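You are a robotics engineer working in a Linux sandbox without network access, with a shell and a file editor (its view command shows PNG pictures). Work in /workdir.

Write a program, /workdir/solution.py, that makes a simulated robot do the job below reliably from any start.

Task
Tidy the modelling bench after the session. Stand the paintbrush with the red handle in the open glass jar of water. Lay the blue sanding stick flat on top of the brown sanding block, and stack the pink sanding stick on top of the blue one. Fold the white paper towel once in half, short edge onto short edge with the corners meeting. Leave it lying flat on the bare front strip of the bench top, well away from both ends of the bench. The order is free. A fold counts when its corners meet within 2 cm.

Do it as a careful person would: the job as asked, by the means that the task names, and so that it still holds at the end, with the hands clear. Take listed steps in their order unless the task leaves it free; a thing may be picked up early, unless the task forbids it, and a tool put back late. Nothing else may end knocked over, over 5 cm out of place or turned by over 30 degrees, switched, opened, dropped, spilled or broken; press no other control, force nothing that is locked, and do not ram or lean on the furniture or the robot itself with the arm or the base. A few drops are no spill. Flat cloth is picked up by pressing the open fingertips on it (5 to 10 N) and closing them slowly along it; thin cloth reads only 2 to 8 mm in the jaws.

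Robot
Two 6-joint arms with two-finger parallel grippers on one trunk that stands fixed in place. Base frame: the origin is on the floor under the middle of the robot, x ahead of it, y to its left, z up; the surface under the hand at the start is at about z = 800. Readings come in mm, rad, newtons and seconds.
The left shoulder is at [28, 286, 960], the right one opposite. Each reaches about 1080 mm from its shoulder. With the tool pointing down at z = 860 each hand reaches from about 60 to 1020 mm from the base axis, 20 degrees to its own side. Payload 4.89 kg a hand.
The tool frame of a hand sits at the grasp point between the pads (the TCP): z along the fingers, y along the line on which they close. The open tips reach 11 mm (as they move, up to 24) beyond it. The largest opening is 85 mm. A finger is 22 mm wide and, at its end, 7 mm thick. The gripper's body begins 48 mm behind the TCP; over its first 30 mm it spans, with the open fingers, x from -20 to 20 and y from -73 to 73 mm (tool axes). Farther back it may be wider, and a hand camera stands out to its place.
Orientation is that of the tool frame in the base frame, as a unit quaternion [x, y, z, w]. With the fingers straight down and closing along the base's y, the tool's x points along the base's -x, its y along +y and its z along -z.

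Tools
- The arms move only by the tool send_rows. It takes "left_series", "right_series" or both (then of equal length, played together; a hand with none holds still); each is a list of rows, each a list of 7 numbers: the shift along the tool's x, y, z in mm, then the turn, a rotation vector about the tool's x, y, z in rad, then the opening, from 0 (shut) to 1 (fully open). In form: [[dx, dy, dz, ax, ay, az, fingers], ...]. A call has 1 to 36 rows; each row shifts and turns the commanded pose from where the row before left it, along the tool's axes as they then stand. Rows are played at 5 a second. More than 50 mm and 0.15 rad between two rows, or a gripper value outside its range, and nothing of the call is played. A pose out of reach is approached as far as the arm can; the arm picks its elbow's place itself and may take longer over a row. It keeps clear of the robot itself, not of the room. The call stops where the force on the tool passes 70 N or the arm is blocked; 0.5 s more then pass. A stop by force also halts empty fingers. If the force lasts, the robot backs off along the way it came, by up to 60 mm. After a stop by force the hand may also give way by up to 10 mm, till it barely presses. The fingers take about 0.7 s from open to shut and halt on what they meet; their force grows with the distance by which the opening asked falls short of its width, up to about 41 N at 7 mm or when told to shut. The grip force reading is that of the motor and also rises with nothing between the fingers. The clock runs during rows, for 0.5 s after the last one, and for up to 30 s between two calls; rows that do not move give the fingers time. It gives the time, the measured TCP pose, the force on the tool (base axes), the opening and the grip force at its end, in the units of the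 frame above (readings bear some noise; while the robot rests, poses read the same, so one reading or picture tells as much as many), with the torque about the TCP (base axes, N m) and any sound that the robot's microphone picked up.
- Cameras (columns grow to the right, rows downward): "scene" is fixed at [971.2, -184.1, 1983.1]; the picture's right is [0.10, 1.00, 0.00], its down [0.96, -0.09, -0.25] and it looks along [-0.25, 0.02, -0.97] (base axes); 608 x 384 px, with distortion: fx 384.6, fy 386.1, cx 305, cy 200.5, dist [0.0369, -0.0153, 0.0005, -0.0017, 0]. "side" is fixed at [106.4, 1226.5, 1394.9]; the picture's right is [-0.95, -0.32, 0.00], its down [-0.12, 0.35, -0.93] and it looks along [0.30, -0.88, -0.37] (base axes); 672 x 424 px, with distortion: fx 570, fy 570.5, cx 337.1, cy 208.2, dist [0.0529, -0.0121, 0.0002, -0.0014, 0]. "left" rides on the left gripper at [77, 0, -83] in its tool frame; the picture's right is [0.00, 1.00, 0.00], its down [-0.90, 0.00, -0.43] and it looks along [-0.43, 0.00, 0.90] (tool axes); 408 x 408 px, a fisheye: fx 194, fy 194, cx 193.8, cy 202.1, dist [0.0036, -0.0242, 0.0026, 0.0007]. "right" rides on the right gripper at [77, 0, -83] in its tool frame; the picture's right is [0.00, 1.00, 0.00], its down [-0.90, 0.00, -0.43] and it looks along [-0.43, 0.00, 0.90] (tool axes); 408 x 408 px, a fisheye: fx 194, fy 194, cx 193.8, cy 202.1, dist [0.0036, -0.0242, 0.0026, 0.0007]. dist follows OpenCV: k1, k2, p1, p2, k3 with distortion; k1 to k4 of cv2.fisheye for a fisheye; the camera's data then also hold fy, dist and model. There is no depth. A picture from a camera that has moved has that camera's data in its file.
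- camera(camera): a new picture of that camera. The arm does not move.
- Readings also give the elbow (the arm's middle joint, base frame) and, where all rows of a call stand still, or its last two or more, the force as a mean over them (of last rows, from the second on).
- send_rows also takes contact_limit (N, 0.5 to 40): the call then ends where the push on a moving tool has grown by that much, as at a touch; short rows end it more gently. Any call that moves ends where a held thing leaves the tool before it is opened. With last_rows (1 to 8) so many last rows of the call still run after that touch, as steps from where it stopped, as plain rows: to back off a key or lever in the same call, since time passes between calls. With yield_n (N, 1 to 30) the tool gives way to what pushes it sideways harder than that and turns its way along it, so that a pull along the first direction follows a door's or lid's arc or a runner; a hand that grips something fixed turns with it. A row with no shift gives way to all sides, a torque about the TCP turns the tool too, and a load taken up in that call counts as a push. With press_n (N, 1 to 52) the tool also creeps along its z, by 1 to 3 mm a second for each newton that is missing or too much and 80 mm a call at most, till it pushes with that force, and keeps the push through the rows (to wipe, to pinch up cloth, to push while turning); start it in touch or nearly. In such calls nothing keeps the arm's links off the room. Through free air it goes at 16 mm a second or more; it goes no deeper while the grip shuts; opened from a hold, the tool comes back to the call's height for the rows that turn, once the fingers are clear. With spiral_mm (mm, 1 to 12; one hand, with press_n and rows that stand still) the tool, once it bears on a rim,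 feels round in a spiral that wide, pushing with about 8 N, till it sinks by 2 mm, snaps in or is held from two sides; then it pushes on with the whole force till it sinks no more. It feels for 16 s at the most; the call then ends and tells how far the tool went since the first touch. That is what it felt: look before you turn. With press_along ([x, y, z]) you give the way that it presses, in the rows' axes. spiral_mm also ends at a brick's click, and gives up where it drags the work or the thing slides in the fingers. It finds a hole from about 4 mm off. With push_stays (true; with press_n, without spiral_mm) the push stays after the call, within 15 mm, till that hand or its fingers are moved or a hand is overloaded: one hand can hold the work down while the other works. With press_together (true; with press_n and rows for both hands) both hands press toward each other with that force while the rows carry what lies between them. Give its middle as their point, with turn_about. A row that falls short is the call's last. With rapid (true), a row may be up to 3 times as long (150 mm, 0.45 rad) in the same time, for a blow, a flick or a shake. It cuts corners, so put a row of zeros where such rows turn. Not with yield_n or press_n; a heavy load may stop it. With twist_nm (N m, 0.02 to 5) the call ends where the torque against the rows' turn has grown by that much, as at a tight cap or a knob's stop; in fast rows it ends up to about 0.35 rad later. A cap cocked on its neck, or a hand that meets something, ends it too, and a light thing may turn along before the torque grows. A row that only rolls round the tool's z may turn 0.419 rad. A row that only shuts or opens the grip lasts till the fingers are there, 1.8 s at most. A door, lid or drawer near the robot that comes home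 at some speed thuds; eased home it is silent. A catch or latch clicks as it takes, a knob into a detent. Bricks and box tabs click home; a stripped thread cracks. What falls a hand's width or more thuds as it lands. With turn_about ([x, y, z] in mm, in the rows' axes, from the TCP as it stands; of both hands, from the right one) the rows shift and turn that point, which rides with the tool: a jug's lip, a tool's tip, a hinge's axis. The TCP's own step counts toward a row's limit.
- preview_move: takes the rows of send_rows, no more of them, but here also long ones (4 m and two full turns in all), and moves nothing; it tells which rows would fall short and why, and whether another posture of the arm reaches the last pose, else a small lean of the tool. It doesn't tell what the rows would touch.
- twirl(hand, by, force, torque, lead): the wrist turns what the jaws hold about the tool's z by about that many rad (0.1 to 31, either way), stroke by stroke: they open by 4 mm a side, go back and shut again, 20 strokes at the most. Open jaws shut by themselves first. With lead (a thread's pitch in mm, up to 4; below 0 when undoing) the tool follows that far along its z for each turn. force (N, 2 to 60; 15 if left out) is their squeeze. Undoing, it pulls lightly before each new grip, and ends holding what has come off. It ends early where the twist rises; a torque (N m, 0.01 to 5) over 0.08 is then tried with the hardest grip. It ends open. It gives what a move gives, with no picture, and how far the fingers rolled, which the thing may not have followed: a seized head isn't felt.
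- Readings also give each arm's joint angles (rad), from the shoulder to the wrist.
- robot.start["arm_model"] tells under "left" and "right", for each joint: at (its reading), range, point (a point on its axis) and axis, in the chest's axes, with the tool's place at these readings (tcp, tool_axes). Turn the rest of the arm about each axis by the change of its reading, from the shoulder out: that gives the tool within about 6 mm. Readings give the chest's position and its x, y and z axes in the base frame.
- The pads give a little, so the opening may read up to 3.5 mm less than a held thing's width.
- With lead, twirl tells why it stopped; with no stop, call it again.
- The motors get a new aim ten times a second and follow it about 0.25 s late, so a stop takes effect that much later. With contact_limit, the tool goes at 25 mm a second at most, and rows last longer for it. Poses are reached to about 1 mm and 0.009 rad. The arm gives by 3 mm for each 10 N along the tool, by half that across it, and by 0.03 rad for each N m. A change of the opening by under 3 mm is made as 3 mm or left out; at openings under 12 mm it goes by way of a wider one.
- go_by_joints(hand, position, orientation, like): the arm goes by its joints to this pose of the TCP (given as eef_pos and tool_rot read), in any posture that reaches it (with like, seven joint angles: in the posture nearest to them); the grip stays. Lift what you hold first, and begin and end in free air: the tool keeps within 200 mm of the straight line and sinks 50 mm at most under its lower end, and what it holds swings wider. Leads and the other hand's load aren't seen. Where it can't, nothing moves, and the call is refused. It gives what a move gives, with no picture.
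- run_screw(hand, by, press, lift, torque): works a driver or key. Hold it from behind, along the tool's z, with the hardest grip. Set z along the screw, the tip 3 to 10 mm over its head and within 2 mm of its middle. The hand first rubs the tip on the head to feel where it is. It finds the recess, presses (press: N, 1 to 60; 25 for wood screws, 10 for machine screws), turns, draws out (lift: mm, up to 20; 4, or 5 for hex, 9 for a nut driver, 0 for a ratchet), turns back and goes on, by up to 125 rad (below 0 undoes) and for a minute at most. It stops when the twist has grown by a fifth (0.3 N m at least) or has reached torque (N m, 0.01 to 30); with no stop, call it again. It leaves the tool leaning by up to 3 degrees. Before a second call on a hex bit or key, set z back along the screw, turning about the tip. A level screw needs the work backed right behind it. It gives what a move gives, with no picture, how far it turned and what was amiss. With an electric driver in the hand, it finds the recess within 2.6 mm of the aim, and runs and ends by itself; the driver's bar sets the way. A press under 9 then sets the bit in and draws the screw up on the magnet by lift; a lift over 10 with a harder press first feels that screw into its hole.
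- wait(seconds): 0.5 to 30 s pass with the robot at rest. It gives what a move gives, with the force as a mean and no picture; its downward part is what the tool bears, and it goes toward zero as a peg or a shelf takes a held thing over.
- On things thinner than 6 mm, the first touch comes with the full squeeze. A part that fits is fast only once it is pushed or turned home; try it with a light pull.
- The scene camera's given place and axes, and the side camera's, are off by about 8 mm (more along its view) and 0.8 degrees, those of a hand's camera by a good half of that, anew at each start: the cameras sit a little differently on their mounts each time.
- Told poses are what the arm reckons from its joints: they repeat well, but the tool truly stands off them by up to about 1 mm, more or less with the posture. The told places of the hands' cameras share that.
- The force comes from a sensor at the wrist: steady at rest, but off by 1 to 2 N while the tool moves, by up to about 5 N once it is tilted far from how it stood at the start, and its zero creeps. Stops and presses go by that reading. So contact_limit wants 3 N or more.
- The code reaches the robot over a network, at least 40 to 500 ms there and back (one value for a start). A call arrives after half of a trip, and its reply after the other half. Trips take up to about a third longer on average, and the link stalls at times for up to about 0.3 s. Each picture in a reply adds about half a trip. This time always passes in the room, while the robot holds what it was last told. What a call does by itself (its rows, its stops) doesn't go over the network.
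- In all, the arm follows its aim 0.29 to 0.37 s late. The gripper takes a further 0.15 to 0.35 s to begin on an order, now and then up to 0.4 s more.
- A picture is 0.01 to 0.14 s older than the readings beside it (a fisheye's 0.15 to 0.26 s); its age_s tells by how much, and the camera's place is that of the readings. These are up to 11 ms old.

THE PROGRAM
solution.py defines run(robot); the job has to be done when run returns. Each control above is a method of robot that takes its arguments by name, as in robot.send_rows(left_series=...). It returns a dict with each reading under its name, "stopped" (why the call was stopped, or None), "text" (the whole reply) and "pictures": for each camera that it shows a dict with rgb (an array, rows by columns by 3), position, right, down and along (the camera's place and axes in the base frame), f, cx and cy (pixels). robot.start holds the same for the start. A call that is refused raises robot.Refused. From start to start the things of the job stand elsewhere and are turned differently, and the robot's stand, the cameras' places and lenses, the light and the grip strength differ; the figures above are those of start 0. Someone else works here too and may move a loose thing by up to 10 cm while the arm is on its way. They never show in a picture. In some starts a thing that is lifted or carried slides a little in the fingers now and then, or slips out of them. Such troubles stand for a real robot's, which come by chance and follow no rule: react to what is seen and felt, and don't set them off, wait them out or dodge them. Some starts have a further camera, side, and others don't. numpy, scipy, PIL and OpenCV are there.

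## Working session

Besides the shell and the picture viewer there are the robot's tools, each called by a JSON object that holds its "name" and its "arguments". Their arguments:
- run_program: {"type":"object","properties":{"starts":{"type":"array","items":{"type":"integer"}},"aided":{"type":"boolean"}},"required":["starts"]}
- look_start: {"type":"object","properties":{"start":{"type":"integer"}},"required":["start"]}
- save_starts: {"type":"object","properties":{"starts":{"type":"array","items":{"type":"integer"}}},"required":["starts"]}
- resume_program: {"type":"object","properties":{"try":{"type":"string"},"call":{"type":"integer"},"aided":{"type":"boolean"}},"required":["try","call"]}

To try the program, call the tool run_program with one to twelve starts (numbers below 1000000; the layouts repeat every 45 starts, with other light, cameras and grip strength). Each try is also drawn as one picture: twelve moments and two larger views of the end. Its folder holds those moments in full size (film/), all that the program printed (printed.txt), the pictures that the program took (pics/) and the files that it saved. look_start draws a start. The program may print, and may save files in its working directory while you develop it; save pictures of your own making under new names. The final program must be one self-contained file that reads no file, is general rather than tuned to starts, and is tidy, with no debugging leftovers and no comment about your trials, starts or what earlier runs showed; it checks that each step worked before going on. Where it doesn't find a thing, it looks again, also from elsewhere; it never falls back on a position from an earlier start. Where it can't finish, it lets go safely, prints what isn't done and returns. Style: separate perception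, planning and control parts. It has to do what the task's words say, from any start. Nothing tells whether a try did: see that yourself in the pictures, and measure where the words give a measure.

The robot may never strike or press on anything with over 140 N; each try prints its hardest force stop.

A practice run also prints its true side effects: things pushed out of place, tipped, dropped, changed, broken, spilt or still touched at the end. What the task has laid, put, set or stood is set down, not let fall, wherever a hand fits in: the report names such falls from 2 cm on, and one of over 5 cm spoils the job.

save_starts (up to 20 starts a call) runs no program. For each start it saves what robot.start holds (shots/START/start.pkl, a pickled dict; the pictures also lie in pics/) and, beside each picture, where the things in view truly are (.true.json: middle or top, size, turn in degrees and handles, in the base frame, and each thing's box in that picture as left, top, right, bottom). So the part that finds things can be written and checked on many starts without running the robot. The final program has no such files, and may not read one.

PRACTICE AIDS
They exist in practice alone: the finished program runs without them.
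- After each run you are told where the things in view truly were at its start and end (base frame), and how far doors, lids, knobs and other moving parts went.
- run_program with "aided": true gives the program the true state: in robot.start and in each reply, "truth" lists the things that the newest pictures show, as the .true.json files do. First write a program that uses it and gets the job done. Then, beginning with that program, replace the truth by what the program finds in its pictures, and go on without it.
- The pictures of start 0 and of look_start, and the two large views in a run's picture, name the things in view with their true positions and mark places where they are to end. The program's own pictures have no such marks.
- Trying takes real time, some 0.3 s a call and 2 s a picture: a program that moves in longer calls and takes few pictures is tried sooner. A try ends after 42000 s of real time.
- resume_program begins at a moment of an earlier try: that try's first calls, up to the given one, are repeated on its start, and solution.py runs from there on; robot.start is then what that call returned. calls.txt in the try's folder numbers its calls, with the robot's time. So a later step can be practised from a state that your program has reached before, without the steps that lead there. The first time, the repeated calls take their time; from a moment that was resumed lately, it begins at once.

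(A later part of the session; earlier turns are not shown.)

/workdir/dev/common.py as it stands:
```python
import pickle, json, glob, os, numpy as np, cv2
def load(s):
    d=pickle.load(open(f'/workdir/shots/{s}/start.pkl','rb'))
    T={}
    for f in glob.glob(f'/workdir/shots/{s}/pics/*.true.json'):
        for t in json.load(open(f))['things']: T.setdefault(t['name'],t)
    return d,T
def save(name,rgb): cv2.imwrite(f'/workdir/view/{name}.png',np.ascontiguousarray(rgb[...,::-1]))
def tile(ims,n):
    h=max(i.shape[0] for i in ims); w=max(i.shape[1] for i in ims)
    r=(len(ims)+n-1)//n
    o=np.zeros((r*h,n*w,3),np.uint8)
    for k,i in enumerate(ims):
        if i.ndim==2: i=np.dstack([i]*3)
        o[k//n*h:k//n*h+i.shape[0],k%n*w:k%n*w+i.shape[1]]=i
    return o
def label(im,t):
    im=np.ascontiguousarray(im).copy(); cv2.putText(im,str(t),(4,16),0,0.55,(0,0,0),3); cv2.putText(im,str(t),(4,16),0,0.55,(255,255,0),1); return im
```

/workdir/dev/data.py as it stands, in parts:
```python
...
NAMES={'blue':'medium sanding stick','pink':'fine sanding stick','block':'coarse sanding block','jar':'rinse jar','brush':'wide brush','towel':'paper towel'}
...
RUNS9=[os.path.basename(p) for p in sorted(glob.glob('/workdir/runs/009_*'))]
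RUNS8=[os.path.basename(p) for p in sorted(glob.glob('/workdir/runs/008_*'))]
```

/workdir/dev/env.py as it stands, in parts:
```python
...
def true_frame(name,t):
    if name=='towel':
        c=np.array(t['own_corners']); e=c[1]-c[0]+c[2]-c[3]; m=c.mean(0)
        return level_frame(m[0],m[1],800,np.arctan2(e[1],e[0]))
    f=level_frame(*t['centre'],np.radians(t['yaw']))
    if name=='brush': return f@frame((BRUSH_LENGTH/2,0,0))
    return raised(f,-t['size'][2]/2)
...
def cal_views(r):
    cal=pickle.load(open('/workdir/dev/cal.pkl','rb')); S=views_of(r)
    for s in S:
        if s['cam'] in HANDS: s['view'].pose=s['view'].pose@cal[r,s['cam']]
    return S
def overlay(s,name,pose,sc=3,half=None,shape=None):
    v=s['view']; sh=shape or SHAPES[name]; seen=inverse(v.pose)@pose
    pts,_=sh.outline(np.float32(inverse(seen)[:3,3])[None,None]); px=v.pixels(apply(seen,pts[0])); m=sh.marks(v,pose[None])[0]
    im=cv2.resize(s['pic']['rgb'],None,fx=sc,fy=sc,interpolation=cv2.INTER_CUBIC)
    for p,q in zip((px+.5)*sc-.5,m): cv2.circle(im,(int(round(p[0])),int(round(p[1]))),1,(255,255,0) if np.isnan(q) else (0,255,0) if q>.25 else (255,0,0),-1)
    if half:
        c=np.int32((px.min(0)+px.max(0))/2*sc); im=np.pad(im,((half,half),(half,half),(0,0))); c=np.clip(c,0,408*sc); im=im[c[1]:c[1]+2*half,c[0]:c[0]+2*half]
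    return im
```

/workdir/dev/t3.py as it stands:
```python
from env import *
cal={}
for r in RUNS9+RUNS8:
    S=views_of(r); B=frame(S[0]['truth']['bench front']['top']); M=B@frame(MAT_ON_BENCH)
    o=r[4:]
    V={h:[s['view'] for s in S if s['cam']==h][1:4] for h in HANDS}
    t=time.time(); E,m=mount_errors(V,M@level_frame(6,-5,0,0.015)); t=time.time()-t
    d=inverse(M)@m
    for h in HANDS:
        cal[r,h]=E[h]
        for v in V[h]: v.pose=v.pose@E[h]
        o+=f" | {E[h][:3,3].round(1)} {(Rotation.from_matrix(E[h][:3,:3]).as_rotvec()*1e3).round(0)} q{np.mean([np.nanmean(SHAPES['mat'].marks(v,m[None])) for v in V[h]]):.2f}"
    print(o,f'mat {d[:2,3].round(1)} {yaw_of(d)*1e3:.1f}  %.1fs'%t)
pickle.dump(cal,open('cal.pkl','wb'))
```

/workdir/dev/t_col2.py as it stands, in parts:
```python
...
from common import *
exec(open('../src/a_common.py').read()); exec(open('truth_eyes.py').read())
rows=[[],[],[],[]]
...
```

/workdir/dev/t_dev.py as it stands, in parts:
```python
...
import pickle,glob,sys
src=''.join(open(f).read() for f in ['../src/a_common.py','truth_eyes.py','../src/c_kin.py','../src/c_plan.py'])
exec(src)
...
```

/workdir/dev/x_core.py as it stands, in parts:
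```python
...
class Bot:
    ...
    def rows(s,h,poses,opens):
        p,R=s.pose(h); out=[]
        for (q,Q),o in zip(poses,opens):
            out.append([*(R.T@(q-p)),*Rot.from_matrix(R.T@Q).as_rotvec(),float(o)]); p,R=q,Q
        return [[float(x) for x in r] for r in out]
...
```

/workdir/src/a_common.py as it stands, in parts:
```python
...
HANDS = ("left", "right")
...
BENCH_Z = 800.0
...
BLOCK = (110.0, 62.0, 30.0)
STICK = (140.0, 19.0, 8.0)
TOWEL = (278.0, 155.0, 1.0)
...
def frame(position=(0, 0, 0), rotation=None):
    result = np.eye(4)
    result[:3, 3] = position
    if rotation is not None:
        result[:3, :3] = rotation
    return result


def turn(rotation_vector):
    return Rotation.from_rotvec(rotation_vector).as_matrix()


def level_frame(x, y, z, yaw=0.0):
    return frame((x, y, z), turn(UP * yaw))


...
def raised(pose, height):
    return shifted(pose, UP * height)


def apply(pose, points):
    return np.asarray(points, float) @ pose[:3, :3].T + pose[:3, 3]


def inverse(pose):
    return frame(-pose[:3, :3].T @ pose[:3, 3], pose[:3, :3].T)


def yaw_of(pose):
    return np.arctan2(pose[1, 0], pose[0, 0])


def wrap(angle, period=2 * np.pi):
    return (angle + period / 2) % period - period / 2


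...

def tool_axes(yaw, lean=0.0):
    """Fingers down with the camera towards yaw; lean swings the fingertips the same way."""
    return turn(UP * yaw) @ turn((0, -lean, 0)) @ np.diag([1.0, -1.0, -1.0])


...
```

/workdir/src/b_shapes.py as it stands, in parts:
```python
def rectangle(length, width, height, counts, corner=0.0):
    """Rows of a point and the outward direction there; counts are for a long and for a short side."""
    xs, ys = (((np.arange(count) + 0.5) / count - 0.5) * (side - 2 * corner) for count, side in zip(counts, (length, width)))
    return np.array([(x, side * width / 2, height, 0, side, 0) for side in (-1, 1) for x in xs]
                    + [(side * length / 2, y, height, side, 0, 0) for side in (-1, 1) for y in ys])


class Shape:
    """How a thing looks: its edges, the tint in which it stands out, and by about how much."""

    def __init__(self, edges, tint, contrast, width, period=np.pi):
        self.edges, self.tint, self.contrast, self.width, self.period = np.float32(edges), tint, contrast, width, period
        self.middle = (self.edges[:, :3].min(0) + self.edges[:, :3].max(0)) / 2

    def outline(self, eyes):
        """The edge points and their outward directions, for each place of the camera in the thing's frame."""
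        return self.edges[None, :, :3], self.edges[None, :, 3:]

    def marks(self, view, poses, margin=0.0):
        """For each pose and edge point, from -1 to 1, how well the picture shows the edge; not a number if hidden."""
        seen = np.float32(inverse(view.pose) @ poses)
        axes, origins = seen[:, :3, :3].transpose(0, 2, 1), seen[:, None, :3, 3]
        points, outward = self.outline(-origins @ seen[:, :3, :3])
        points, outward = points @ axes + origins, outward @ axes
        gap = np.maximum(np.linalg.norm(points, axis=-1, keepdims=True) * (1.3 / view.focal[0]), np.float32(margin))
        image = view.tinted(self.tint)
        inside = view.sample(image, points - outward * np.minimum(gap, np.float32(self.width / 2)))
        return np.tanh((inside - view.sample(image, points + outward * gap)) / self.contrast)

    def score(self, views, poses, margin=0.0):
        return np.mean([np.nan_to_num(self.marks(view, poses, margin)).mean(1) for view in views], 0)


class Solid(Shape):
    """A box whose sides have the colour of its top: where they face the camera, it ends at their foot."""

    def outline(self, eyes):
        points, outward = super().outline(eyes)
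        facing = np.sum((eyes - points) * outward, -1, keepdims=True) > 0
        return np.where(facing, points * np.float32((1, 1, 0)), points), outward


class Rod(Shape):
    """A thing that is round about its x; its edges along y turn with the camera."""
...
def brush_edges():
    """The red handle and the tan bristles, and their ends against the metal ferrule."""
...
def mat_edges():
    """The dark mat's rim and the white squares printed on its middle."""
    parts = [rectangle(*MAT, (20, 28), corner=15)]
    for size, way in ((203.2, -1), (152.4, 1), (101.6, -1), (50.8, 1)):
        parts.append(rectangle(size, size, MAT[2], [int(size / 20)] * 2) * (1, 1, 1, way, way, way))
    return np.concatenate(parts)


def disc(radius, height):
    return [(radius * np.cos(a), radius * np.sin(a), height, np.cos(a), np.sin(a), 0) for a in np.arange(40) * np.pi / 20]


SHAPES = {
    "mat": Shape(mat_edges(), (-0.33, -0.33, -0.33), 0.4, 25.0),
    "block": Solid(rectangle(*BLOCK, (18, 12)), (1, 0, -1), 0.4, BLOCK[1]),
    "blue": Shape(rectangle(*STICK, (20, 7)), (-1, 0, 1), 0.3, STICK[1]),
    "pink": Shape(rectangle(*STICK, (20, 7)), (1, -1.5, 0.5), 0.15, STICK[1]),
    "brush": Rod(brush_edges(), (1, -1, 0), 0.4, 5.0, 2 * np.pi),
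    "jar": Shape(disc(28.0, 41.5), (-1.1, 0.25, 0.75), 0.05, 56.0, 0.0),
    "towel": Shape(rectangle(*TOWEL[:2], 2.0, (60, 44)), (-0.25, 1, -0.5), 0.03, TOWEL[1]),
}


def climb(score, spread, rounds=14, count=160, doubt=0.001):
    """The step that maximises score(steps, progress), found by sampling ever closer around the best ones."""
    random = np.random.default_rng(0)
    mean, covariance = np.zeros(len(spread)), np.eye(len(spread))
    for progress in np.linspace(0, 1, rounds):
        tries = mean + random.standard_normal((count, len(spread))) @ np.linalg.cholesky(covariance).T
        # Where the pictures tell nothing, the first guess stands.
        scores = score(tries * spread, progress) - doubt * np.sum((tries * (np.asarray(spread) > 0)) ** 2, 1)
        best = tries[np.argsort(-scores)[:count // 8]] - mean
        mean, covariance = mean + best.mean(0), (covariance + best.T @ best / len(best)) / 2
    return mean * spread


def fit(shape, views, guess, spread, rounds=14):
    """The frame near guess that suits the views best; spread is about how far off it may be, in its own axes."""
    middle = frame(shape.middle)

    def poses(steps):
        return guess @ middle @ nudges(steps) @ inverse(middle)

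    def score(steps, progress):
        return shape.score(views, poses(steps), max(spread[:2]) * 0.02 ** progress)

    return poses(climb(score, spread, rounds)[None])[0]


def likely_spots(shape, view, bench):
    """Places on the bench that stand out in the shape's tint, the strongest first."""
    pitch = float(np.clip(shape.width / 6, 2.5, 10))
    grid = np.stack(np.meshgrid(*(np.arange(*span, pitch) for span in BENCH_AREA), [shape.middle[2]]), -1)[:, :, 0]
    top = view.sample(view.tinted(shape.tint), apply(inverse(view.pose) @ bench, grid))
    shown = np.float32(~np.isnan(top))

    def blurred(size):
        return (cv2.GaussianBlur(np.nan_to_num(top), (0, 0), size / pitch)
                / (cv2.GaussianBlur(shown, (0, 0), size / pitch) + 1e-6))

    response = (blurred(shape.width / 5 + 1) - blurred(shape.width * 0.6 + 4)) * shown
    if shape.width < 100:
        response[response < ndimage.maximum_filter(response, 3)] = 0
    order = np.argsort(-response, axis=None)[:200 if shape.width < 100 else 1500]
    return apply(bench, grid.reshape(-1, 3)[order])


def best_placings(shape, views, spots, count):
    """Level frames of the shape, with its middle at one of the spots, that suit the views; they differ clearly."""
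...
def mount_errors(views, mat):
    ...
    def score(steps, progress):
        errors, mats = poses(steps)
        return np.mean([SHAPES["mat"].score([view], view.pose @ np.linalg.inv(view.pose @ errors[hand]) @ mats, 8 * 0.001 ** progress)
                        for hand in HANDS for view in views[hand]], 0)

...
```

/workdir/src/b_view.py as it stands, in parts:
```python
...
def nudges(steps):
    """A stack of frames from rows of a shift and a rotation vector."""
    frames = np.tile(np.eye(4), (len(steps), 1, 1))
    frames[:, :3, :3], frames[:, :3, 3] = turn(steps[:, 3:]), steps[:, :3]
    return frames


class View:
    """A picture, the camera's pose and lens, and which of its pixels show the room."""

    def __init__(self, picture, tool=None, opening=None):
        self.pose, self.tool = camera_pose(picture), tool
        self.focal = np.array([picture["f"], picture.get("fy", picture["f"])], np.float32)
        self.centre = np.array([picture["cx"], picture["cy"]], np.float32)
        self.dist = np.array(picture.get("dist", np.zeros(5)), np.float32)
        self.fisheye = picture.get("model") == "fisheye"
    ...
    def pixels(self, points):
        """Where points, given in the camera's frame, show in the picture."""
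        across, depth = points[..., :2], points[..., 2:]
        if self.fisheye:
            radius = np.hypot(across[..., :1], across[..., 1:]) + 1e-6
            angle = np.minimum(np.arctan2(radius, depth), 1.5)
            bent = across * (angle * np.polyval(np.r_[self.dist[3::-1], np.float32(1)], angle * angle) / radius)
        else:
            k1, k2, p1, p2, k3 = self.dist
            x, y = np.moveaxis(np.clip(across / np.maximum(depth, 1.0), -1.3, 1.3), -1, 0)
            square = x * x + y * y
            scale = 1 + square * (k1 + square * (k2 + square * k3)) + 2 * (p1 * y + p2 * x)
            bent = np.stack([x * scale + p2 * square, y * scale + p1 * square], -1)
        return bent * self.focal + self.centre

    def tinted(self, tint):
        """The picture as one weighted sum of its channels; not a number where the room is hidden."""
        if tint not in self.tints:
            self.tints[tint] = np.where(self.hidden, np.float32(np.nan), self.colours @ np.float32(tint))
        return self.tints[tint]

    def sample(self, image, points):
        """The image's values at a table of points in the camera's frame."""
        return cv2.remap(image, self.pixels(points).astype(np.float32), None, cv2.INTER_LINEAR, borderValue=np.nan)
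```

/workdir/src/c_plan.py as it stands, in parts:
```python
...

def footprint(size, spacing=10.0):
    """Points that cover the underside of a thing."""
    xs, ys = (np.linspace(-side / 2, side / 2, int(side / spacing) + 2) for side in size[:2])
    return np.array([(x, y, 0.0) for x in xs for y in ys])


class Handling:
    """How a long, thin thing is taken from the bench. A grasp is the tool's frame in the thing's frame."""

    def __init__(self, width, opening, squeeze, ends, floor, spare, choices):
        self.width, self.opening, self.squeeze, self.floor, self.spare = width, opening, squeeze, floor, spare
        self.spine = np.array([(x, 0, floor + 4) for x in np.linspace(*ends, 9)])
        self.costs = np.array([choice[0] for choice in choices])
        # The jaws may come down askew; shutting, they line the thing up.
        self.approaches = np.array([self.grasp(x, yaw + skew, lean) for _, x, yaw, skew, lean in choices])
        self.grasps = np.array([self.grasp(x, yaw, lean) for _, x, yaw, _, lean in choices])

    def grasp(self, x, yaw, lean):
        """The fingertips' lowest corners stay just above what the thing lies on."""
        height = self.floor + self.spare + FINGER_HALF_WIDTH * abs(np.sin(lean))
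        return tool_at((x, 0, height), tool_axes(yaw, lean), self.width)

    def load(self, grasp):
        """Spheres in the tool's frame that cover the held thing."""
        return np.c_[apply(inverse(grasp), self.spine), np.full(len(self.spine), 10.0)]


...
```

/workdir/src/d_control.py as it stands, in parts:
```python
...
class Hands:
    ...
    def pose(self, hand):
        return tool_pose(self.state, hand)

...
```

```bash
cd /workdir/dev; cat > t8.py <<'EOF'
from env import *
R={}; names=['block','blue','pink','brush','jar','towel']
def white(v,B):
    g=np.stack(np.meshgrid(np.arange(-130,300,15.),np.arange(-550,600,15.),[0]),-1)[:,:,0]; P=apply(inverse(v.pose)@B,g)
    C=np.stack([v.sample(v.tinted(t),P) for t in((1,0,0),(0,1,0),(0,0,1))],-1).reshape(-1,3); C=C[~np.isnan(C[:,0])]
    return np.median(C[C[:,1]>=np.percentile(C[:,1],40)],0)
def body(sh,v,p):
    pts=sh.edges[:,:3]-sh.edges[:,3:]*min(sh.width/3,12) if not isinstance(sh,Rod) else sh.edges[:44,:3]*(1,0,0)
    P=apply(inverse(v.pose)@p,pts)[None]
    return np.nanmedian(np.stack([v.sample(v.tinted(t),P)[0] for t in((1,0,0),(0,1,0),(0,0,1))],-1),0)
out=[]
for r in RUNS9+RUNS8:
    S=cal_views(r); B=frame(S[0]['truth']['bench front']['top']); S=[s for s in S if s['cam'] in HANDS]
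    for s in S[:10]:
        v=s['view']; W=white(v,B)
        for n in names:
            sh=SHAPES[n]; F=true_frame(n,S[10]['truth'][NAMES[n]])
            P=[F] if np.isnan(sh.marks(v,F[None])).mean()<.3 and np.linalg.norm(apply(F,sh.middle)-v.pose[:3,3])<550 else []
            if n!='towel' or s['id']<8: P+=[p for p in best_placings(sh,[v],likely_spots(sh,v,raised(B,2*(n=='block'))),3) if np.linalg.norm(apply(p,sh.middle)[:2]-apply(F,sh.middle)[:2])>90]
            for p in P:
                sc=sh.score([v],p[None])[0]
                if p is F or sc>.25:
                    c=body(sh,v,p)-W
                    out.append((n,p is F,sc,c[0]-c[1],c[2]-c[1],c[1],*apply(inverse(B)@p,sh.middle)[:2],r,s['id'],overlay(s,n,p,2,80) if p is not F else None))
pickle.dump(out,open('t8.pkl','wb'))
EOF
time python t8.py 2>&1 | tail -3; cat > t9.py <<'EOF'
from env import *
out=pickle.load(open('t8.pkl','rb')); rows=[]
for n in ['block','blue','pink','brush','jar','towel']:
    A=np.array([o[2:8] for o in out if o[0]==n and o[1]]); print(n,len(A),'r-g',np.percentile(A[:,1],[0,2,50,98,100]).round(2),'b-g',np.percentile(A[:,2],[0,2,50,98,100]).round(2),'g',np.percentile(A[:,3],[0,2,50,98,100]).round(2))
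    Fa=sorted([o for o in out if o[0]==n and not o[1]],key=lambda o:-o[2]); ims=[]; seen=[]
    for o in Fa:
        if all(np.hypot(o[6]-a,o[7]-b)>70 for a,b in seen) and len(ims)<9:
            seen.append(o[6:8]); ims.append(label(o[-1],'%.2f'%o[2]))
            if len(ims)<6: print('    false %.2f'%o[2],np.round(o[3:6],2),np.round(o[6:8]))
    if ims: rows.append(tile(ims,9))
save('a',np.vstack(rows))
EOF
python t9.py
```

```text
block 67 r-g [0.13 0.13 0.18 0.21 0.22] b-g [-0.35 -0.35 -0.31 -0.25 -0.23] g [-0.41 -0.38 -0.24 -0.11 -0.  ]
    false 0.39 [ 0.54 -0.17 -1.02] [384. 656.]
    false 0.28 [ 0.21 -0.1  -1.12] [317. 726.]
blue 68 r-g [-0.23 -0.23 -0.16 -0.04 -0.02] b-g [-0.03  0.01  0.11  0.16  0.16] g [-0.53 -0.51 -0.3  -0.02  0.  ]
    false 0.37 [ 0.06 -0.03 -0.25] [438. 681.]
    false 0.37 [ 0.01 -0.02 -0.29] [401. 397.]
    false 0.37 [ 0.03 -0.06 -0.47] [385. 299.]
    false 0.36 [-0.05  0.04 -0.09] [249. 110.]
    false 0.34 [-0.   -0.05 -0.32] [578. 419.]
pink 68 r-g [0.01 0.08 0.18 0.23 0.23] b-g [-0.14 -0.11 -0.01  0.03  0.04] g [-0.44 -0.39 -0.21 -0.02  0.03]
    false 0.58 [ 0.51 -0.14 -1.12] [412. 705.]
    false 0.50 [ 0.19 -0.   -0.73] [-105. -170.]
    false 0.48 [ 0.16 -0.01 -0.41] [  50. -359.]
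    false 0.48 [ 0.09  0.01 -0.3 ] [  29. -439.]
    false 0.46 [ 0.46 -0.12 -1.22] [332. 618.]
brush 63 r-g [0.15 0.18 0.34 0.46 0.46] b-g [-0.05 -0.05 -0.01  0.01  0.03] g [-1.11 -1.09 -0.78 -0.52 -0.46]
    false 0.25 [ 0.51 -0.15 -1.11] [424. 710.]
jar 66 r-g [-0.08 -0.08 -0.06 -0.04 -0.03] b-g [-0.02 -0.02  0.    0.02  0.03] g [-0.4  -0.39 -0.31 -0.17 -0.16]
    false 0.92 [-0.02  0.02 -2.08] [360. 735.]
    false 0.91 [ 0.07 -0.02 -1.82] [330. 671.]
    false 0.88 [-0.07  0.   -0.86] [420. 211.]
    false 0.84 [-0.15 -0.02 -0.33] [438. 465.]
    false 0.79 [ 0.05  0.14 -0.78] [352. 283.]
towel 152 r-g [-0.04 -0.03 -0.01  0.01  0.02] b-g [-0.04 -0.03 -0.    0.02  0.02] g [-0.11 -0.11 -0.02  0.07  0.07]
    false 0.69 [-0.03  0.   -0.08] [353.  92.]
    false 0.59 [ 0.06 -0.07 -0.03] [315. 434.]
    false 0.56 [-0.04  0.04  0.13] [427.  27.]
    false 0.53 [ 0.11 -0.02 -0.16] [354.  10.]
    false 0.48 [-0.03  0.01  0.13] [ -66. -603.]
real	3m1.930s
user	2m58.804s
sys	0m9.907s
```

View /workdir/view/a.png

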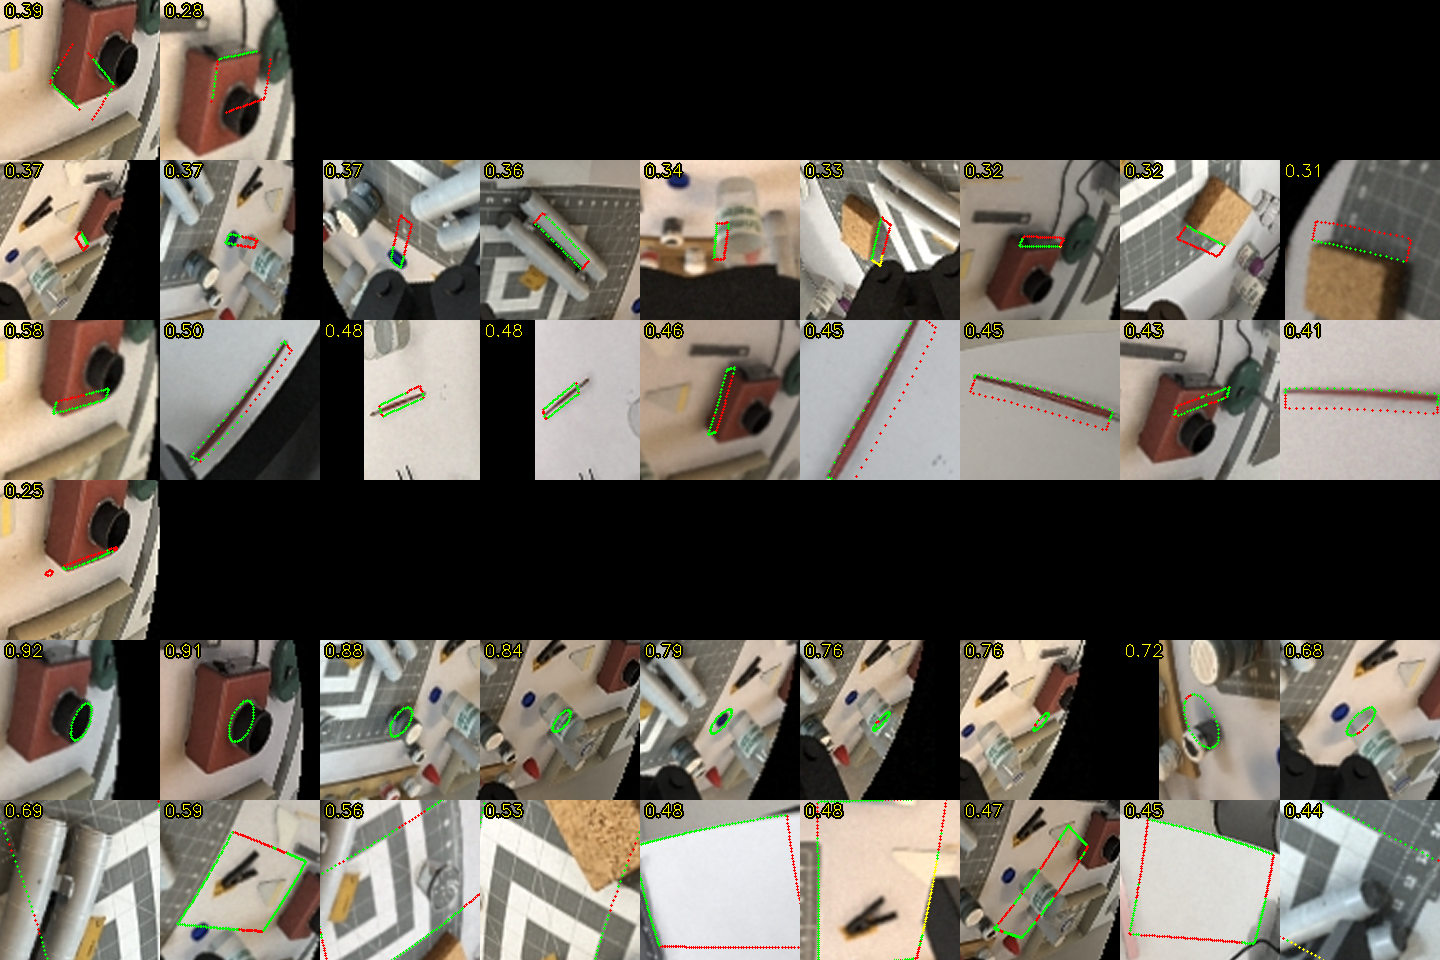

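```bash
cd /workdir; python - <<'EOF'
s=open('src/b_shapes.py').read()
s=s.replace('''    """How a thing looks: its edges, the tint in which it stands out, and by about how much."""

    def __init__(self, edges, tint, contrast, width, period=np.pi):
        self.edges, self.tint, self.contrast, self.width, self.period = np.float32(edges), tint, contrast, width, period
''','''    """How a thing looks: its edges, the tint in which it stands out and by about how much, and its colour.

    The colour is given as ranges of red - green, blue - green and green, set against the white bench;
    at least share of the body must show it. The shape looks the same after a turn by period.
    """

    def __init__(self, edges, width, tint, contrast, colour=None, share=0.6, period=np.pi):
        self.edges, self.width, self.period = np.float32(edges), width, period
        self.tint, self.contrast, self.colour, self.share = tint, contrast, colour, share
''')
s=s.replace('''

class Solid''','''
    def quality(self, view, pose):
        """From 0 to 1, how surely the view shows the thing at pose: both flanks, and its colour between them."""
        marks = self.marks(view, pose[None])[0]
        shown = ~np.isnan(marks)
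        flanks = [marks[shown & (self.edges[:, 4] * side > 0)] for side in (-1, 1)]
        if min(map(len, flanks)) < len(marks) / 8:
            return 0.0
        points, outward = self.outline(np.float32(inverse(pose) @ view.pose)[None, None, :3, 3])
        body = view.colours_at(apply(pose, (points - 0.4 * self.width * outward)[0])) - view.white(apply(pose, self.middle))
        body = body @ np.array([[1, 0, 0], [-1, -1, 1], [0, 1, 0]])
        low, high = np.array(self.colour).T
        if np.all((low < body) & (body < high), 1).sum() < self.share * max(len(body), 1):
            return 0.0
        return max(min(flank.mean() for flank in flanks), 0.0)


class Solid''')
a=s.index('SHAPES = {'); b=s.index('def climb')
s=s[:a]+'''SHAPES = {
    "mat": Shape(mat_edges(), 25.0, (-0.33, -0.33, -0.33), 0.4),
    "block": Solid(rectangle(*BLOCK, (18, 12)), BLOCK[1], (1, 0, -1), 0.4, ((0.05, 0.4), (-0.6, -0.12), (-1.1, 0.2)), 0.35),
    "blue": Shape(rectangle(*STICK, (20, 7)), STICK[1], (-1, 0, 1), 0.25, ((-0.4, -0.05), (0.03, 0.35), (-1.2, 0.1)), 0.2),
    "pink": Shape(rectangle(*STICK, (20, 7)), STICK[1], (1, -1.5, 0.5), 0.15, ((0.06, 0.33), (-0.12, 0.12), (-0.8, 0.15)), 0.3),
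    "brush": Rod(brush_edges(), 5.0, (1, -1, 0), 0.3, ((0.12, 0.9), (-0.12, 0.15), (-1.9, -0.3)), 0.4, 2 * np.pi),
    "jar": Shape(disc(28.0, 41.5), 56.0, (-1.1, 0.25, 0.75), 0.05, ((-0.13, -0.02), (-0.05, 0.07), (-0.7, -0.08)), 0.6, 0.0),
    "towel": Shape(rectangle(*TOWEL[:2], 2.0, (60, 44)), TOWEL[1], (-0.25, 1, -0.5), 0.03, ((-0.08, 0.06), (-0.09, 0.06), (-0.5, 0.2)), 0.8),
}


'''+s[b:]
open('src/b_shapes.py','w').write(s)
s=open('src/b_view.py').read()
s+='''
    def colours_at(self, points):
        """The colours of those points in the room that are not hidden."""
        seen = apply(inverse(self.pose), points)[None]
        colours = np.column_stack([self.sample(self.tinted(tint), seen)[0] for tint in ((1, 0, 0), (0, 1, 0), (0, 0, 1))])
        return colours[~np.isnan(colours[:, 0])]

    def white(self, point):
        """The colour of the white bench around a point."""
        colours = self.colours_at(footprint((400, 400), 16) + (point[0], point[1], BENCH_Z))
        if len(colours) == 0:
            return np.full(3, np.nan)
        return np.median(colours[colours[:, 1] >= np.percentile(colours[:, 1], 65)], 0)
'''
open('src/b_view.py','w').write(s)
s=open('src/c_plan.py').read()
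a=s.index('def footprint'); b=s.index('class Handling'); fp=s[a:b]
open('src/c_plan.py','w').write(s[:a]+s[b:])
s=open('src/a_common.py').read()
s=s.replace('def tool_axes',fp+'def tool_axes')
open('src/a_common.py','w').write(s)
EOF
cd dev; cat > t7.py <<'EOF'
from env import *
R={}; names=sys.argv[2:] or ['block','blue','pink','brush','jar','towel']; T={}
for r in (RUNS9+RUNS8)[int(sys.argv[1])::2]:
    S=cal_views(r); B=frame(S[0]['truth']['bench front']['top']); S=[s for s in S if s['cam'] in HANDS]
    for s in S[2:10]:
        v=s['view']
        for n in names:
            sh=SHAPES[n]; F=true_frame(n,S[10]['truth'][NAMES[n]]); t0=time.time()
            P=best_placings(sh,[v],likely_spots(sh,v,raised(B,2*(n=='block'))),5); T[n]=time.time()-t0
            vis=1-np.isnan(sh.marks(v,F[None])).mean(); d=np.linalg.norm(apply(F,sh.middle)-v.pose[:3,3])
            sc=[sh.quality(v,p) for p in P]
            err=[np.linalg.norm(apply(p,sh.middle)[:2]-apply(F,sh.middle)[:2])+(60*abs(wrap(yaw_of(p)-yaw_of(F),sh.period)) if sh.period else 0) for p in P]
            far=[np.linalg.norm(apply(p,sh.middle)[:2]-apply(F,sh.middle)[:2])>90 for p in P]
            k=int(np.argmax([sh.score([v],p[None])[0]*(q>.1) for p,q in zip(P,sc)])); f=max([(a,*apply(inverse(B)@p,sh.middle)[:2].round()) for a,f,p in zip(sc,far,P) if f],default=(0,0,0))
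            R.setdefault(n,[]).append((vis,d,sc[k],err[k],f[0],r,s['id'],f[1:]))
for n,L in R.items():
    A=np.array([l[:5] for l in L]); g=(A[:,0]>.8)&(A[:,1]<500)
    print(n,'%.2fs'%T[n],'visible',g.sum(),'hit',(A[g,3]<12).sum(),'score',np.percentile(A[g&(A[:,3]<12),2],[0,5,50]).round(2),'false',np.percentile(A[:,4],[50,90,100]).round(2),
      'miss',[(l[5][9:],l[6],int(l[3]),round(float(l[2]),2)) for l,k in zip(L,g) if k and l[3]>=12][:5],
      'false',[(l[5][9:],l[6],round(float(l[4]),2),*map(int,l[7])) for l in sorted(L,key=lambda l:-l[4])[:3] if l[4]>.15])
EOF
export OMP_NUM_THREADS=1; python t7.py 0 > o0.txt 2>&1 & python t7.py 1 > o1.txt 2>&1; wait; cat o0.txt o1.txt
```

```text
block 0.12s visible 20 hit 19 score [0.45 0.46 0.58] false [0.   0.   0.08] miss [('2', 6, 122, 0.0)] false []
blue 0.10s visible 24 hit 23 score [0.45 0.47 0.64] false [0.17 0.31 0.38] miss [('0', 10, 468, 0.17)] false [('1', 15, 0.38, 413, 390), ('0', 15, 0.35, 415, 389), ('1', 3, 0.33, 285, 159)]
pink 0.10s visible 20 hit 19 score [0.39 0.44 0.58] false [0.   0.22 0.43] miss [('7', 14, 37, 0.38)] false [('11', 6, 0.43, -51, -156), ('1', 2, 0.36, 121, -261), ('1', 14, 0.34, 118, -219)]
brush 0.32s visible 23 hit 23 score [0.4  0.5  0.66] false [0.   0.02 0.06] miss [] false []
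jar 0.05s visible 22 hit 21 score [0.62 0.65 0.73] false [0.35 0.6  0.7 ] miss [('0', 3, 378, 0.51)] false [('28', 14, 0.7, 444, 431), ('2', 14, 0.65, 444, 429), ('11', 14, 0.64, 443, 429)]
towel 0.97s visible 41 hit 36 score [0.53 0.57 0.64] false [0.06 0.37 0.4 ] miss [('1', 6, 407, 0.39), ('11', 6, 405, 0.39), ('7', 6, 406, 0.37), ('0', 2, 404, 0.16), ('0', 6, 406, 0.36)] false [('7', 3, 0.4, 215, 431), ('1', 6, 0.4, 428, 26), ('11', 6, 0.39, 426, 26)]
block 0.12s visible 26 hit 24 score [0.55 0.56 0.63] false [0.   0.   0.09] miss [('5', 2, 790, 0.0), ('26', 6, 16, 0.21)] false []
blue 0.10s visible 21 hit 20 score [0.41 0.42 0.63] false [0.19 0.33 0.49] miss [('29', 14, 487, 0.22)] false [('26', 6, 0.49, 444, 378), ('8', 15, 0.38, 417, 397), ('10', 15, 0.37, 310, 117)]
pink 0.10s visible 27 hit 25 score [0.42 0.44 0.55] false [0.   0.11 0.36] miss [('10', 6, 67, 0.18), ('8', 2, 473, 0.0)] false [('1', 14, 0.36, 119, -219), ('21', 6, 0.35, -86, -106), ('29', 7, 0.3, -118, -375)]
brush 0.35s visible 16 hit 16 score [0.56 0.58 0.68] false [0.   0.03 0.1 ] miss [] false []
jar 0.05s visible 21 hit 19 score [0.62 0.63 0.73] false [0.32 0.56 0.61] miss [('5', 11, 242, 0.22), ('8', 3, 829, 0.56)] false [('1', 15, 0.61, 369, 360), ('10', 14, 0.59, 440, 427), ('26', 14, 0.59, 444, 429)]
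towel 1.03s visible 43 hit 40 score [0.55 0.57 0.65] false [0.08 0.33 0.45] miss [('13', 6, 406, 0.29), ('13', 7, 421, 0.0), ('1', 6, 407, 0.39)] false [('8', 6, 0.45, 421, 26), ('10', 6, 0.39, 426, 25), ('26', 2, 0.39, 375, 515)]
```

```bash
cd /workdir
python - <<'EOF'
s=open('src/b_shapes.py').read()
s=s.replace('''        body = view.colours_at(apply(pose, (points - 0.4 * self.width * outward)[0])) - view.white(apply(pose, self.middle))
        body = body @ np.array([[1, 0, 0], [-1, -1, 1], [0, 1, 0]])
''','''        inside = np.concatenate([(points - inset * self.width * outward)[0] for inset in (0.15, 0.4)])
        body = view.colours_at(apply(pose, inside)) - view.white(apply(pose, self.middle))
        body = body @ np.array([[1, 0, 0], [-1, -1, 1], [0, 1, 0]])
''')
open('src/b_shapes.py','w').write(s)
EOF
cd dev; cat > t10.py <<'EOF'
from env import *
# free (6-DoF) fits: in hand, on bench, on block
rng=np.random.default_rng(1); R={}; ims=[]
for r in RUNS9+RUNS8:
    for s in cal_views(r):
        h=s['cam']
        if h not in HANDS: continue
        v=s['view']; w=s['state'][h+'_grip_width']
        for n in ('blue','pink','brush'):
            t=s['fresh'].get(NAMES[n])
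            if not t: continue
            sh=SHAPES[n]; c=np.array(t['centre'])
            F=level_frame(*c,np.radians(t['yaw'])); tl=np.radians(t['tilt'])
            if t['tilt']>150: tl=np.pi-tl
            back=frame((93.5,0,0)) if n=='brush' else frame((0,0,-4))
            Fs=[F@frame((0,0,0),turn((0,k*tl,0)))@back for k in(1,-1)]; F=max(Fs,key=lambda f:sh.score([v],f[None],2)[0])
            if np.linalg.norm(c-v.pose[:3,3])>215 or np.isnan(sh.marks(v,F[None])).mean()>.6: continue
            held=np.linalg.norm(c-v.tool[:3,3])<50 and w<(19 if n!='brush' else 9)
            if n=='blue' and s['truth'][NAMES['pink']]['centre'][2]>840 and np.linalg.norm(c-s['truth'][NAMES['pink']]['centre'])<14: continue
            kind='held' if held else 'bench' if c[2]<807 else 'up'
            sp=(6,1,4,0.01,0.15,0.015) if held else (8,6,10,0.04,0.12,0.08)
            if n=='brush': sp=sp[:3]+(0,)+sp[4:]
            M=frame(sh.middle); g=F@M@nudges((rng.normal(0,.6,6)*sp)[None])[0]@inverse(M)
            P=fit(sh,[v],g,sp,24); e=inverse(F@M)@P@M; rv=np.degrees(Rotation.from_matrix(e[:3,:3]).as_rotvec())
            R.setdefault((n,kind),[]).append((*e[:3,3],*rv,sh.quality(v,P),r,s['id']))
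for k,L in sorted(R.items()):
    A=np.array([l[:7] for l in L]); print(k,len(A),'med',np.median(A[:,:6],0).round(1),'p90',np.percentile(np.abs(A[:,:6]),90,axis=0).round(1),'q',np.percentile(A[:,6],[0,10,50]).round(2))
    print('     ',[(l[7][9:],l[8],np.round(l[:3]).astype(int).tolist(),round(float(l[4])),round(float(l[6]),2)) for l in sorted(L,key=lambda l:-np.linalg.norm(l[:3])-abs(l[4])-10*(l[6]<.2))[:3]])
EOF
time python t10.py
```

```text
('blue', 'bench') 40 med [-0.3  0.3 -5.2  0.3 -0.2  0.1] p90 [ 1.6  1.7 10.7  1.8  8.   0.6] q [0.48 0.61 0.7 ]
      [('1', 21, [-2, 2, -17], 12, 0.74), ('1', 20, [-1, 2, -16], 11, 0.74), ('15', 22, [0, 0, -13], -9, 0.61)]
('blue', 'held') 56 med [ -2.8   0.2 -10.3  -0.   -7.3   0.2] p90 [ 9.9  1.8 18.3  0.5 18.9  1.5] q [0.   0.15 0.6 ]
      [('15', 61, [-25, 0, -15], -21, 0.77), ('4', 91, [9, 0, 0], -26, 0.0), ('10', 61, [9, -1, -1], -25, 0.0)]
('blue', 'up') 76 med [-0.7  0.1 -3.7 -0.3 -3.5  0.3] p90 [11.7  2.3 12.5  2.7 19.   2.6] q [0.   0.   0.66]
      [('13', 86, [18, 0, 0], -49, 0.0), ('15', 88, [-24, -1, 2], -42, 0.0), ('1', 36, [-3, -7, -34], 24, 0.68)]
('brush', 'bench') 46 med [ 0.2  0.2 -2.2  0.   0.9  0.1] p90 [ 3.1  1.  23.7  0.5 20.5  0.5] q [0.62 0.76 0.83]
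      [('7', 176, [0, -1, -38], -19, 0.62), ('7', 138, [0, 0, -37], -19, 0.64), ('21', 76, [-7, -19, -22], -4, 0.84)]
('brush', 'held') 83 med [ 1.8  0.1 -1.6  0.   2.3  0. ] p90 [27.6  1.4 12.7  0.1 29.2  0.9] q [0.   0.44 0.73]
      [('10', 121, [17, 2, -22], -57, 0.0), ('7', 227, [-22, 0, -35], -45, 0.85), ('7', 209, [19, -1, -22], -48, 0.47)]
('brush', 'up') 30 med [  0.9   0.5 -13.1  -0.    4.5  -0.1] p90 [33.1  2.3 22.7  0.3 14.3  0.9] q [0.62 0.67 0.75]
      [('11', 145, [-29, -1, -20], 29, 0.78), ('15', 146, [-34, -2, -39], -9, 0.75), ('8', 123, [-33, 1, -30], -3, 0.78)]
('pink', 'bench') 62 med [-0.7  0.4 -3.   0.   0.6  0.1] p90 [ 2.7 13.  13.   7.   4.1  3.3] q [0.32 0.51 0.6 ]
      [('8', 23, [-4, 26, -32], 21, 0.58), ('8', 32, [-5, 19, -26], 19, 0.59), ('10', 22, [-13, -23, -22], -3, 0.53)]
('pink', 'held') 85 med [ 1.8 -0.3 -9.1  0.1  7.8  0.6] p90 [ 8.4  1.7 13.4  0.6 13.9  1.3] q [0.2  0.37 0.52]
      [('11', 81, [11, 1, 1], 18, 0.2), ('0', 87, [-6, 3, 18], -18, 0.35), ('26', 59, [9, -2, -8], 20, 0.64)]
('pink', 'up') 15 med [ 0.7  0.1  6.9  0.2 -5.6  0.1] p90 [ 6.9  1.9 12.5  2.4 14.7  0.6] q [0.31 0.41 0.48]
      [('0', 95, [-23, 0, -2], -22, 0.42), ('15', 94, [-7, 1, 12], -16, 0.31), ('26', 71, [-1, 0, 14], -10, 0.45)]
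real	0m27.503s
user	0m27.074s
sys	0m0.557s
```

```bash
cd /workdir; python - <<'EOF'
s=open('src/b_view.py').read()
a=s.index('    def tinted'); b=s.index('    def white')
s=s[:a]+'''    def tinted(self, tint):
        """The picture as one weighted sum of its channels."""
        if tint not in self.tints:
            self.tints[tint] = self.colours @ np.float32(tint)
        return self.tints[tint]

    def shows(self, pixels):
        return cv2.remap(self.hidden, pixels, None, cv2.INTER_NEAREST, borderValue=1) == 0

    def colours_at(self, points):
        """The colours of those points in the room that are not hidden."""
        pixels = self.pixels(apply(inverse(self.pose), points)[None])
        return sample(self.colours, pixels)[self.shows(pixels)]

'''+s[b:]
s=s.replace("return bent * self.focal + self.centre","return np.float32(bent * self.focal + self.centre)")
s=s.replace('class View:','''def sample(image, pixels):
    return cv2.remap(image, pixels, None, cv2.INTER_LINEAR, borderMode=cv2.BORDER_REPLICATE)


class View:''')
open('src/b_view.py','w').write(s)
s=open('src/b_shapes.py').read()
s=s.replace('''        """For each pose and edge point, from -1 to 1, how well the picture shows the edge; not a number if hidden."""''','''        """For each pose and edge point: from -1 to 1 how clear the edge is there, and whether the place is in view."""''')
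s=s.replace('''        inside = view.sample(image, points - outward * np.minimum(gap, np.float32(self.width / 2)))
        return np.tanh((inside - view.sample(image, points + outward * gap)) / self.contrast)

    def score(self, views, poses, margin=0.0):
        return np.mean([np.nan_to_num(self.marks(view, poses, margin)).mean(1) for view in views], 0)
''','''        inside = view.pixels(points - outward * np.minimum(gap, np.float32(self.width / 2)))
        outside = view.pixels(points + outward * gap)
        marks = np.tanh((sample(image, inside) - sample(image, outside)) / self.contrast)
        return marks, view.shows(inside) & view.shows(outside)

    def score(self, views, poses, margin=0.0, alike=False):
        """How well each pose suits the views. Poses that are much alike are all judged by the same edge points."""
        scores = []
        for view in views:
            marks, shown = self.marks(view, poses, margin)
            scores.append(np.mean(marks * (shown.mean(0) if alike else shown), 1))
        return np.mean(scores, 0)
''')
s=s.replace('''        marks = self.marks(view, pose[None])[0]
        shown = ~np.isnan(marks)
''','''        (marks,), (shown,) = self.marks(view, pose[None])
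''')
s=s.replace("max(spread[:2]) * 0.02 ** progress)","max(spread[:2]) * 0.02 ** progress, True)")
s=s.replace("8 * 0.001 ** progress)","8 * 0.001 ** progress, True)")
s=s.replace('''    top = view.sample(view.tinted(shape.tint), apply(inverse(view.pose) @ bench, grid))
    shown = np.float32(~np.isnan(top))
''','''    pixels = view.pixels(apply(inverse(view.pose) @ bench, grid))
    top, shown = sample(view.tinted(shape.tint), pixels), np.float32(view.shows(pixels))
''').replace("np.nan_to_num(top)","top * shown")
open('src/b_shapes.py','w').write(s)
s=open('dev/env.py').read()
s=s.replace("m=sh.marks(v,pose[None])[0]\n","m,k=sh.marks(v,pose[None]); m=np.where(k,m,np.nan)[0]\n")
s+='''def vis(sh,v,F): return sh.marks(v,F[None])[1].mean()
def true_pose(n,t,v):
    sh=SHAPES[n]; F=level_frame(*t['centre'],np.radians(t['yaw'])); tl=np.radians(t['tilt'])
    if t['tilt']>150: tl=np.pi-tl
    back=frame((93.5,0,0)) if n=='brush' else frame((0,0,-4))
    return max([F@frame((0,0,0),turn((0,k*tl,0)))@back for k in(1,-1)],key=lambda f:sh.score([v],f[None],2)[0])
'''
open('dev/env.py','w').write(s)
EOF
cd dev; sed -i "s/np.nanmean(SHAPES\['mat'\].marks(v,m\[None\]))/SHAPES['mat'].score([v],m[None])[0]/" t3.py; python t3.py | awk '{print $1,$(NF-4),$(NF-3),$(NF-2),$(NF-1)}' | tr '\n' ';'; echo
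cat > t11.py <<'EOF'
from env import *
R={}
for r in RUNS9+RUNS8:
    for s in cal_views(r):
        if s['cam'] not in HANDS: continue
        v=s['view']
        for n in ('blue','pink'):
            t=s['fresh'].get(NAMES[n])
            if not t or t['tilt']>1 or t['centre'][2]>805: continue
            F=true_frame(n,t); sh=SHAPES[n]; d=np.linalg.norm(F[:3,3]-v.pose[:3,3])
            if d>215 or vis(sh,v,F)<.8 or abs((inverse(F)@v.pose)[1,3])>25: continue
            F=fit(sh,[v],F,(2,2,0,0,0,.02))
            mk=lambda L,W:Shape(rectangle(L,W,8,(20,7)),19,sh.tint,sh.contrast).score([v],F[None])[0]
            Ws=np.arange(15,22,.1); W=Ws[np.argmax([mk(140,w) for w in Ws])]; Ls=np.arange(132,146,.25); L=Ls[np.argmax([mk(l,W) for l in Ls])]
            R.setdefault((n,d<140),[]).append((W,L))
for k,L in R.items(): print(k,len(L),np.percentile(L,[10,50,90],axis=0).T.round(1).tolist())
EOF
python t11.py
```

```text
start1 [ 0.2 -0.5] 3.0;start10 mat [-1.4 -0.7] 1.9;start11 mat [-0. -0.4] -1.0;start13 mat [0.5 0.1] 1.1;start15 mat [0.1 1.1] 3.2;start21 mat [-0.1 -0.3] 0.1;start28 mat [0.2 0.2] 3.1;start29 mat [0.1 0.7] 1.9;start4 mat [-0.2 0.9] -0.6;start5 mat [-0.5 -0.1] 1.2;start7 [ 0.8 -0.3] 0.5;start8 mat [-0.2 0.1] 0.1;start0 mat [-0. 0.5] 3.3;start1 [ 0. -0.6] 2.2;start2 mat [-0.7 0.3] 0.7;start26 mat [0.5 1.1] 2.1;
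('pink', np.False_) 42 [[18.4, 18.6, 19.0], [138.5, 139.2, 140.0]]
('blue', np.False_) 33 [[17.6, 17.9, 18.4], [137.8, 138.5, 140.0]]
('pink', np.True_) 1 [[18.5, 18.5, 18.5], [139.8, 139.8, 139.8]]
```

```bash
cd /workdir; python - <<'EOF'
s=open('src/b_shapes.py').read()
s=s.replace('"blue": Shape(rectangle(*STICK, (20, 7))','"blue": Shape(rectangle(138.7, 18.0, STICK[2], (20, 7))').replace('"pink": Shape(rectangle(*STICK, (20, 7))','"pink": Shape(rectangle(139.3, 18.6, STICK[2], (20, 7))')
a=s.index('def fit('); b=s.index('def likely_spots')
s=s[:a]+'''def fit(shape, views, guess, spread, rounds=14, pivot=None, doubt=0.001):
    """The frame near guess that suits the views best; spread is about how far off it may be, in its own axes."""
    pivot = frame(shape.middle if pivot is None else pivot)

    def poses(steps):
        return guess @ pivot @ nudges(steps) @ inverse(pivot)

    def score(steps, progress):
        return shape.score(views, poses(steps), max(spread[:2]) * 0.02 ** progress, True)

    return poses(climb(score, spread, rounds, doubt=doubt)[None])[0]


'''+s[b:]
open('src/b_shapes.py','w').write(s)
EOF
cd dev; cat > t12.py <<'EOF'
from env import *
import copy
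rng=np.random.default_rng(1); R={}; bad=[]
for r in RUNS9+RUNS8:
    for s in cal_views(r):
        h=s['cam']
        if h not in HANDS: continue
        v=s['view']; w=s['state'][h+'_grip_width']
        for n in ('blue','pink','brush'):
            t=s['fresh'].get(NAMES[n])
            if not t or np.linalg.norm(t['centre']-v.tool[:3,3])>55 or not (12<w<19 if n!='brush' else 3<w<9): continue
            sh=SHAPES[n]; tip=apply(v.tool,(0,0,24))
            F=level_frame(*t['centre'],np.radians(t['yaw'])); tl=np.radians(t['tilt'])
            back=frame((93.5,0,0)) if n=='brush' else frame((0,0,-4))
            if t['tilt']>90: tl=np.pi-tl
            v2=copy.copy(v); v2.hidden=0*v.hidden
            F=max([F@frame((0,0,0),turn((0,k*tl,0)))@back for k in(1,-1)],key=lambda f:sh.score([v2],f[None],1)[0])
            piv=apply(inverse(F),tip)
            if abs(piv[2])>9 or abs(piv[1])>4: continue
            piv=piv*(1,0,0)
            for mode,vv in(('mask',v),('open',v2)):
                sp=(5,1,1.2,0,0.12,0.012); M=frame(piv); g=F@M@nudges((rng.normal(0,.8,6)*sp)[None])[0]@inverse(M)
                P=fit(sh,[vv],g,sp,20,piv,0.004); e=inverse(F@M)@P@M; rv=np.degrees(Rotation.from_matrix(e[:3,:3]).as_rotvec())
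                far=np.linalg.norm(P[:3,3]-F[:3,3])
                R.setdefault((n,mode),[]).append((*e[:3,3],*rv[1:],far,sh.quality(vv,P),r,s['id']))
                if mode=='open': bad.append((far+abs(rv[1])+10*(sh.quality(vv,P)<.2),s,n,P))
for k,L in sorted(R.items()):
    A=np.array([l[:7] for l in L]); print(k,len(A),'med',np.median(A[:,:6],0).round(1),'p90',np.percentile(np.abs(A[:,:6]),90,axis=0).round(1),'max',np.abs(A[:,:6]).max(0).round(0),'q',np.percentile(A[:,6],[0,10,50]).round(2))
save('a',tile([label(overlay(s,n,P,1.5)[60:540,220:380],f"{s['id']} {b:.0f}") for b,s,n,P in sorted(bad,key=lambda b:-b[0])[:10]],10))
EOF
time python t12.py
```

```text
('blue', 'mask') 50 med [-0.6  0.1 -1.5 -0.9 -0.1  2.5] p90 [2.8 1.3 3.4 8.7 0.9 4.4] max [15.  3.  5. 13.  1. 15.] q [0.   0.13 0.54]
('blue', 'open') 50 med [-0.6  0.1 -2.  -2.   0.   2.6] p90 [3.1 1.5 3.6 8.8 0.8 5.4] max [ 7.  2.  6. 14.  1.  8.] q [0.03 0.25 0.46]
('brush', 'mask') 69 med [ 1.7  0.1 -0.2  0.9  0.1  3.6] p90 [ 3.9  1.2  1.7 14.4  0.4 29.7] max [ 9.  2.  5. 18.  0. 38.] q [0.   0.58 0.72]
('brush', 'open') 69 med [ 1.6  0.2 -0.2  0.8 -0.1  3.1] p90 [ 3.4  1.4  1.2 14.5  0.4 29.3] max [ 9.  2.  5. 18.  1. 36.] q [0.   0.54 0.65]
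('pink', 'mask') 83 med [ 0.6 -0.3 -2.6  2.6  0.1  3.2] p90 [2.6 1.3 4.1 4.1 0.9 4.7] max [ 4.  2.  6. 12.  1.  7.] q [0.   0.02 0.38]
('pink', 'open') 83 med [ 0.6 -0.2 -3.3  2.8  0.1  3.7] p90 [2.3 1.5 4.7 4.6 0.8 5.1] max [ 9.  3.  6.  8.  2. 10.] q [0.02 0.2  0.39]
real	0m23.373s
user	0m22.958s
sys	0m0.427s
```

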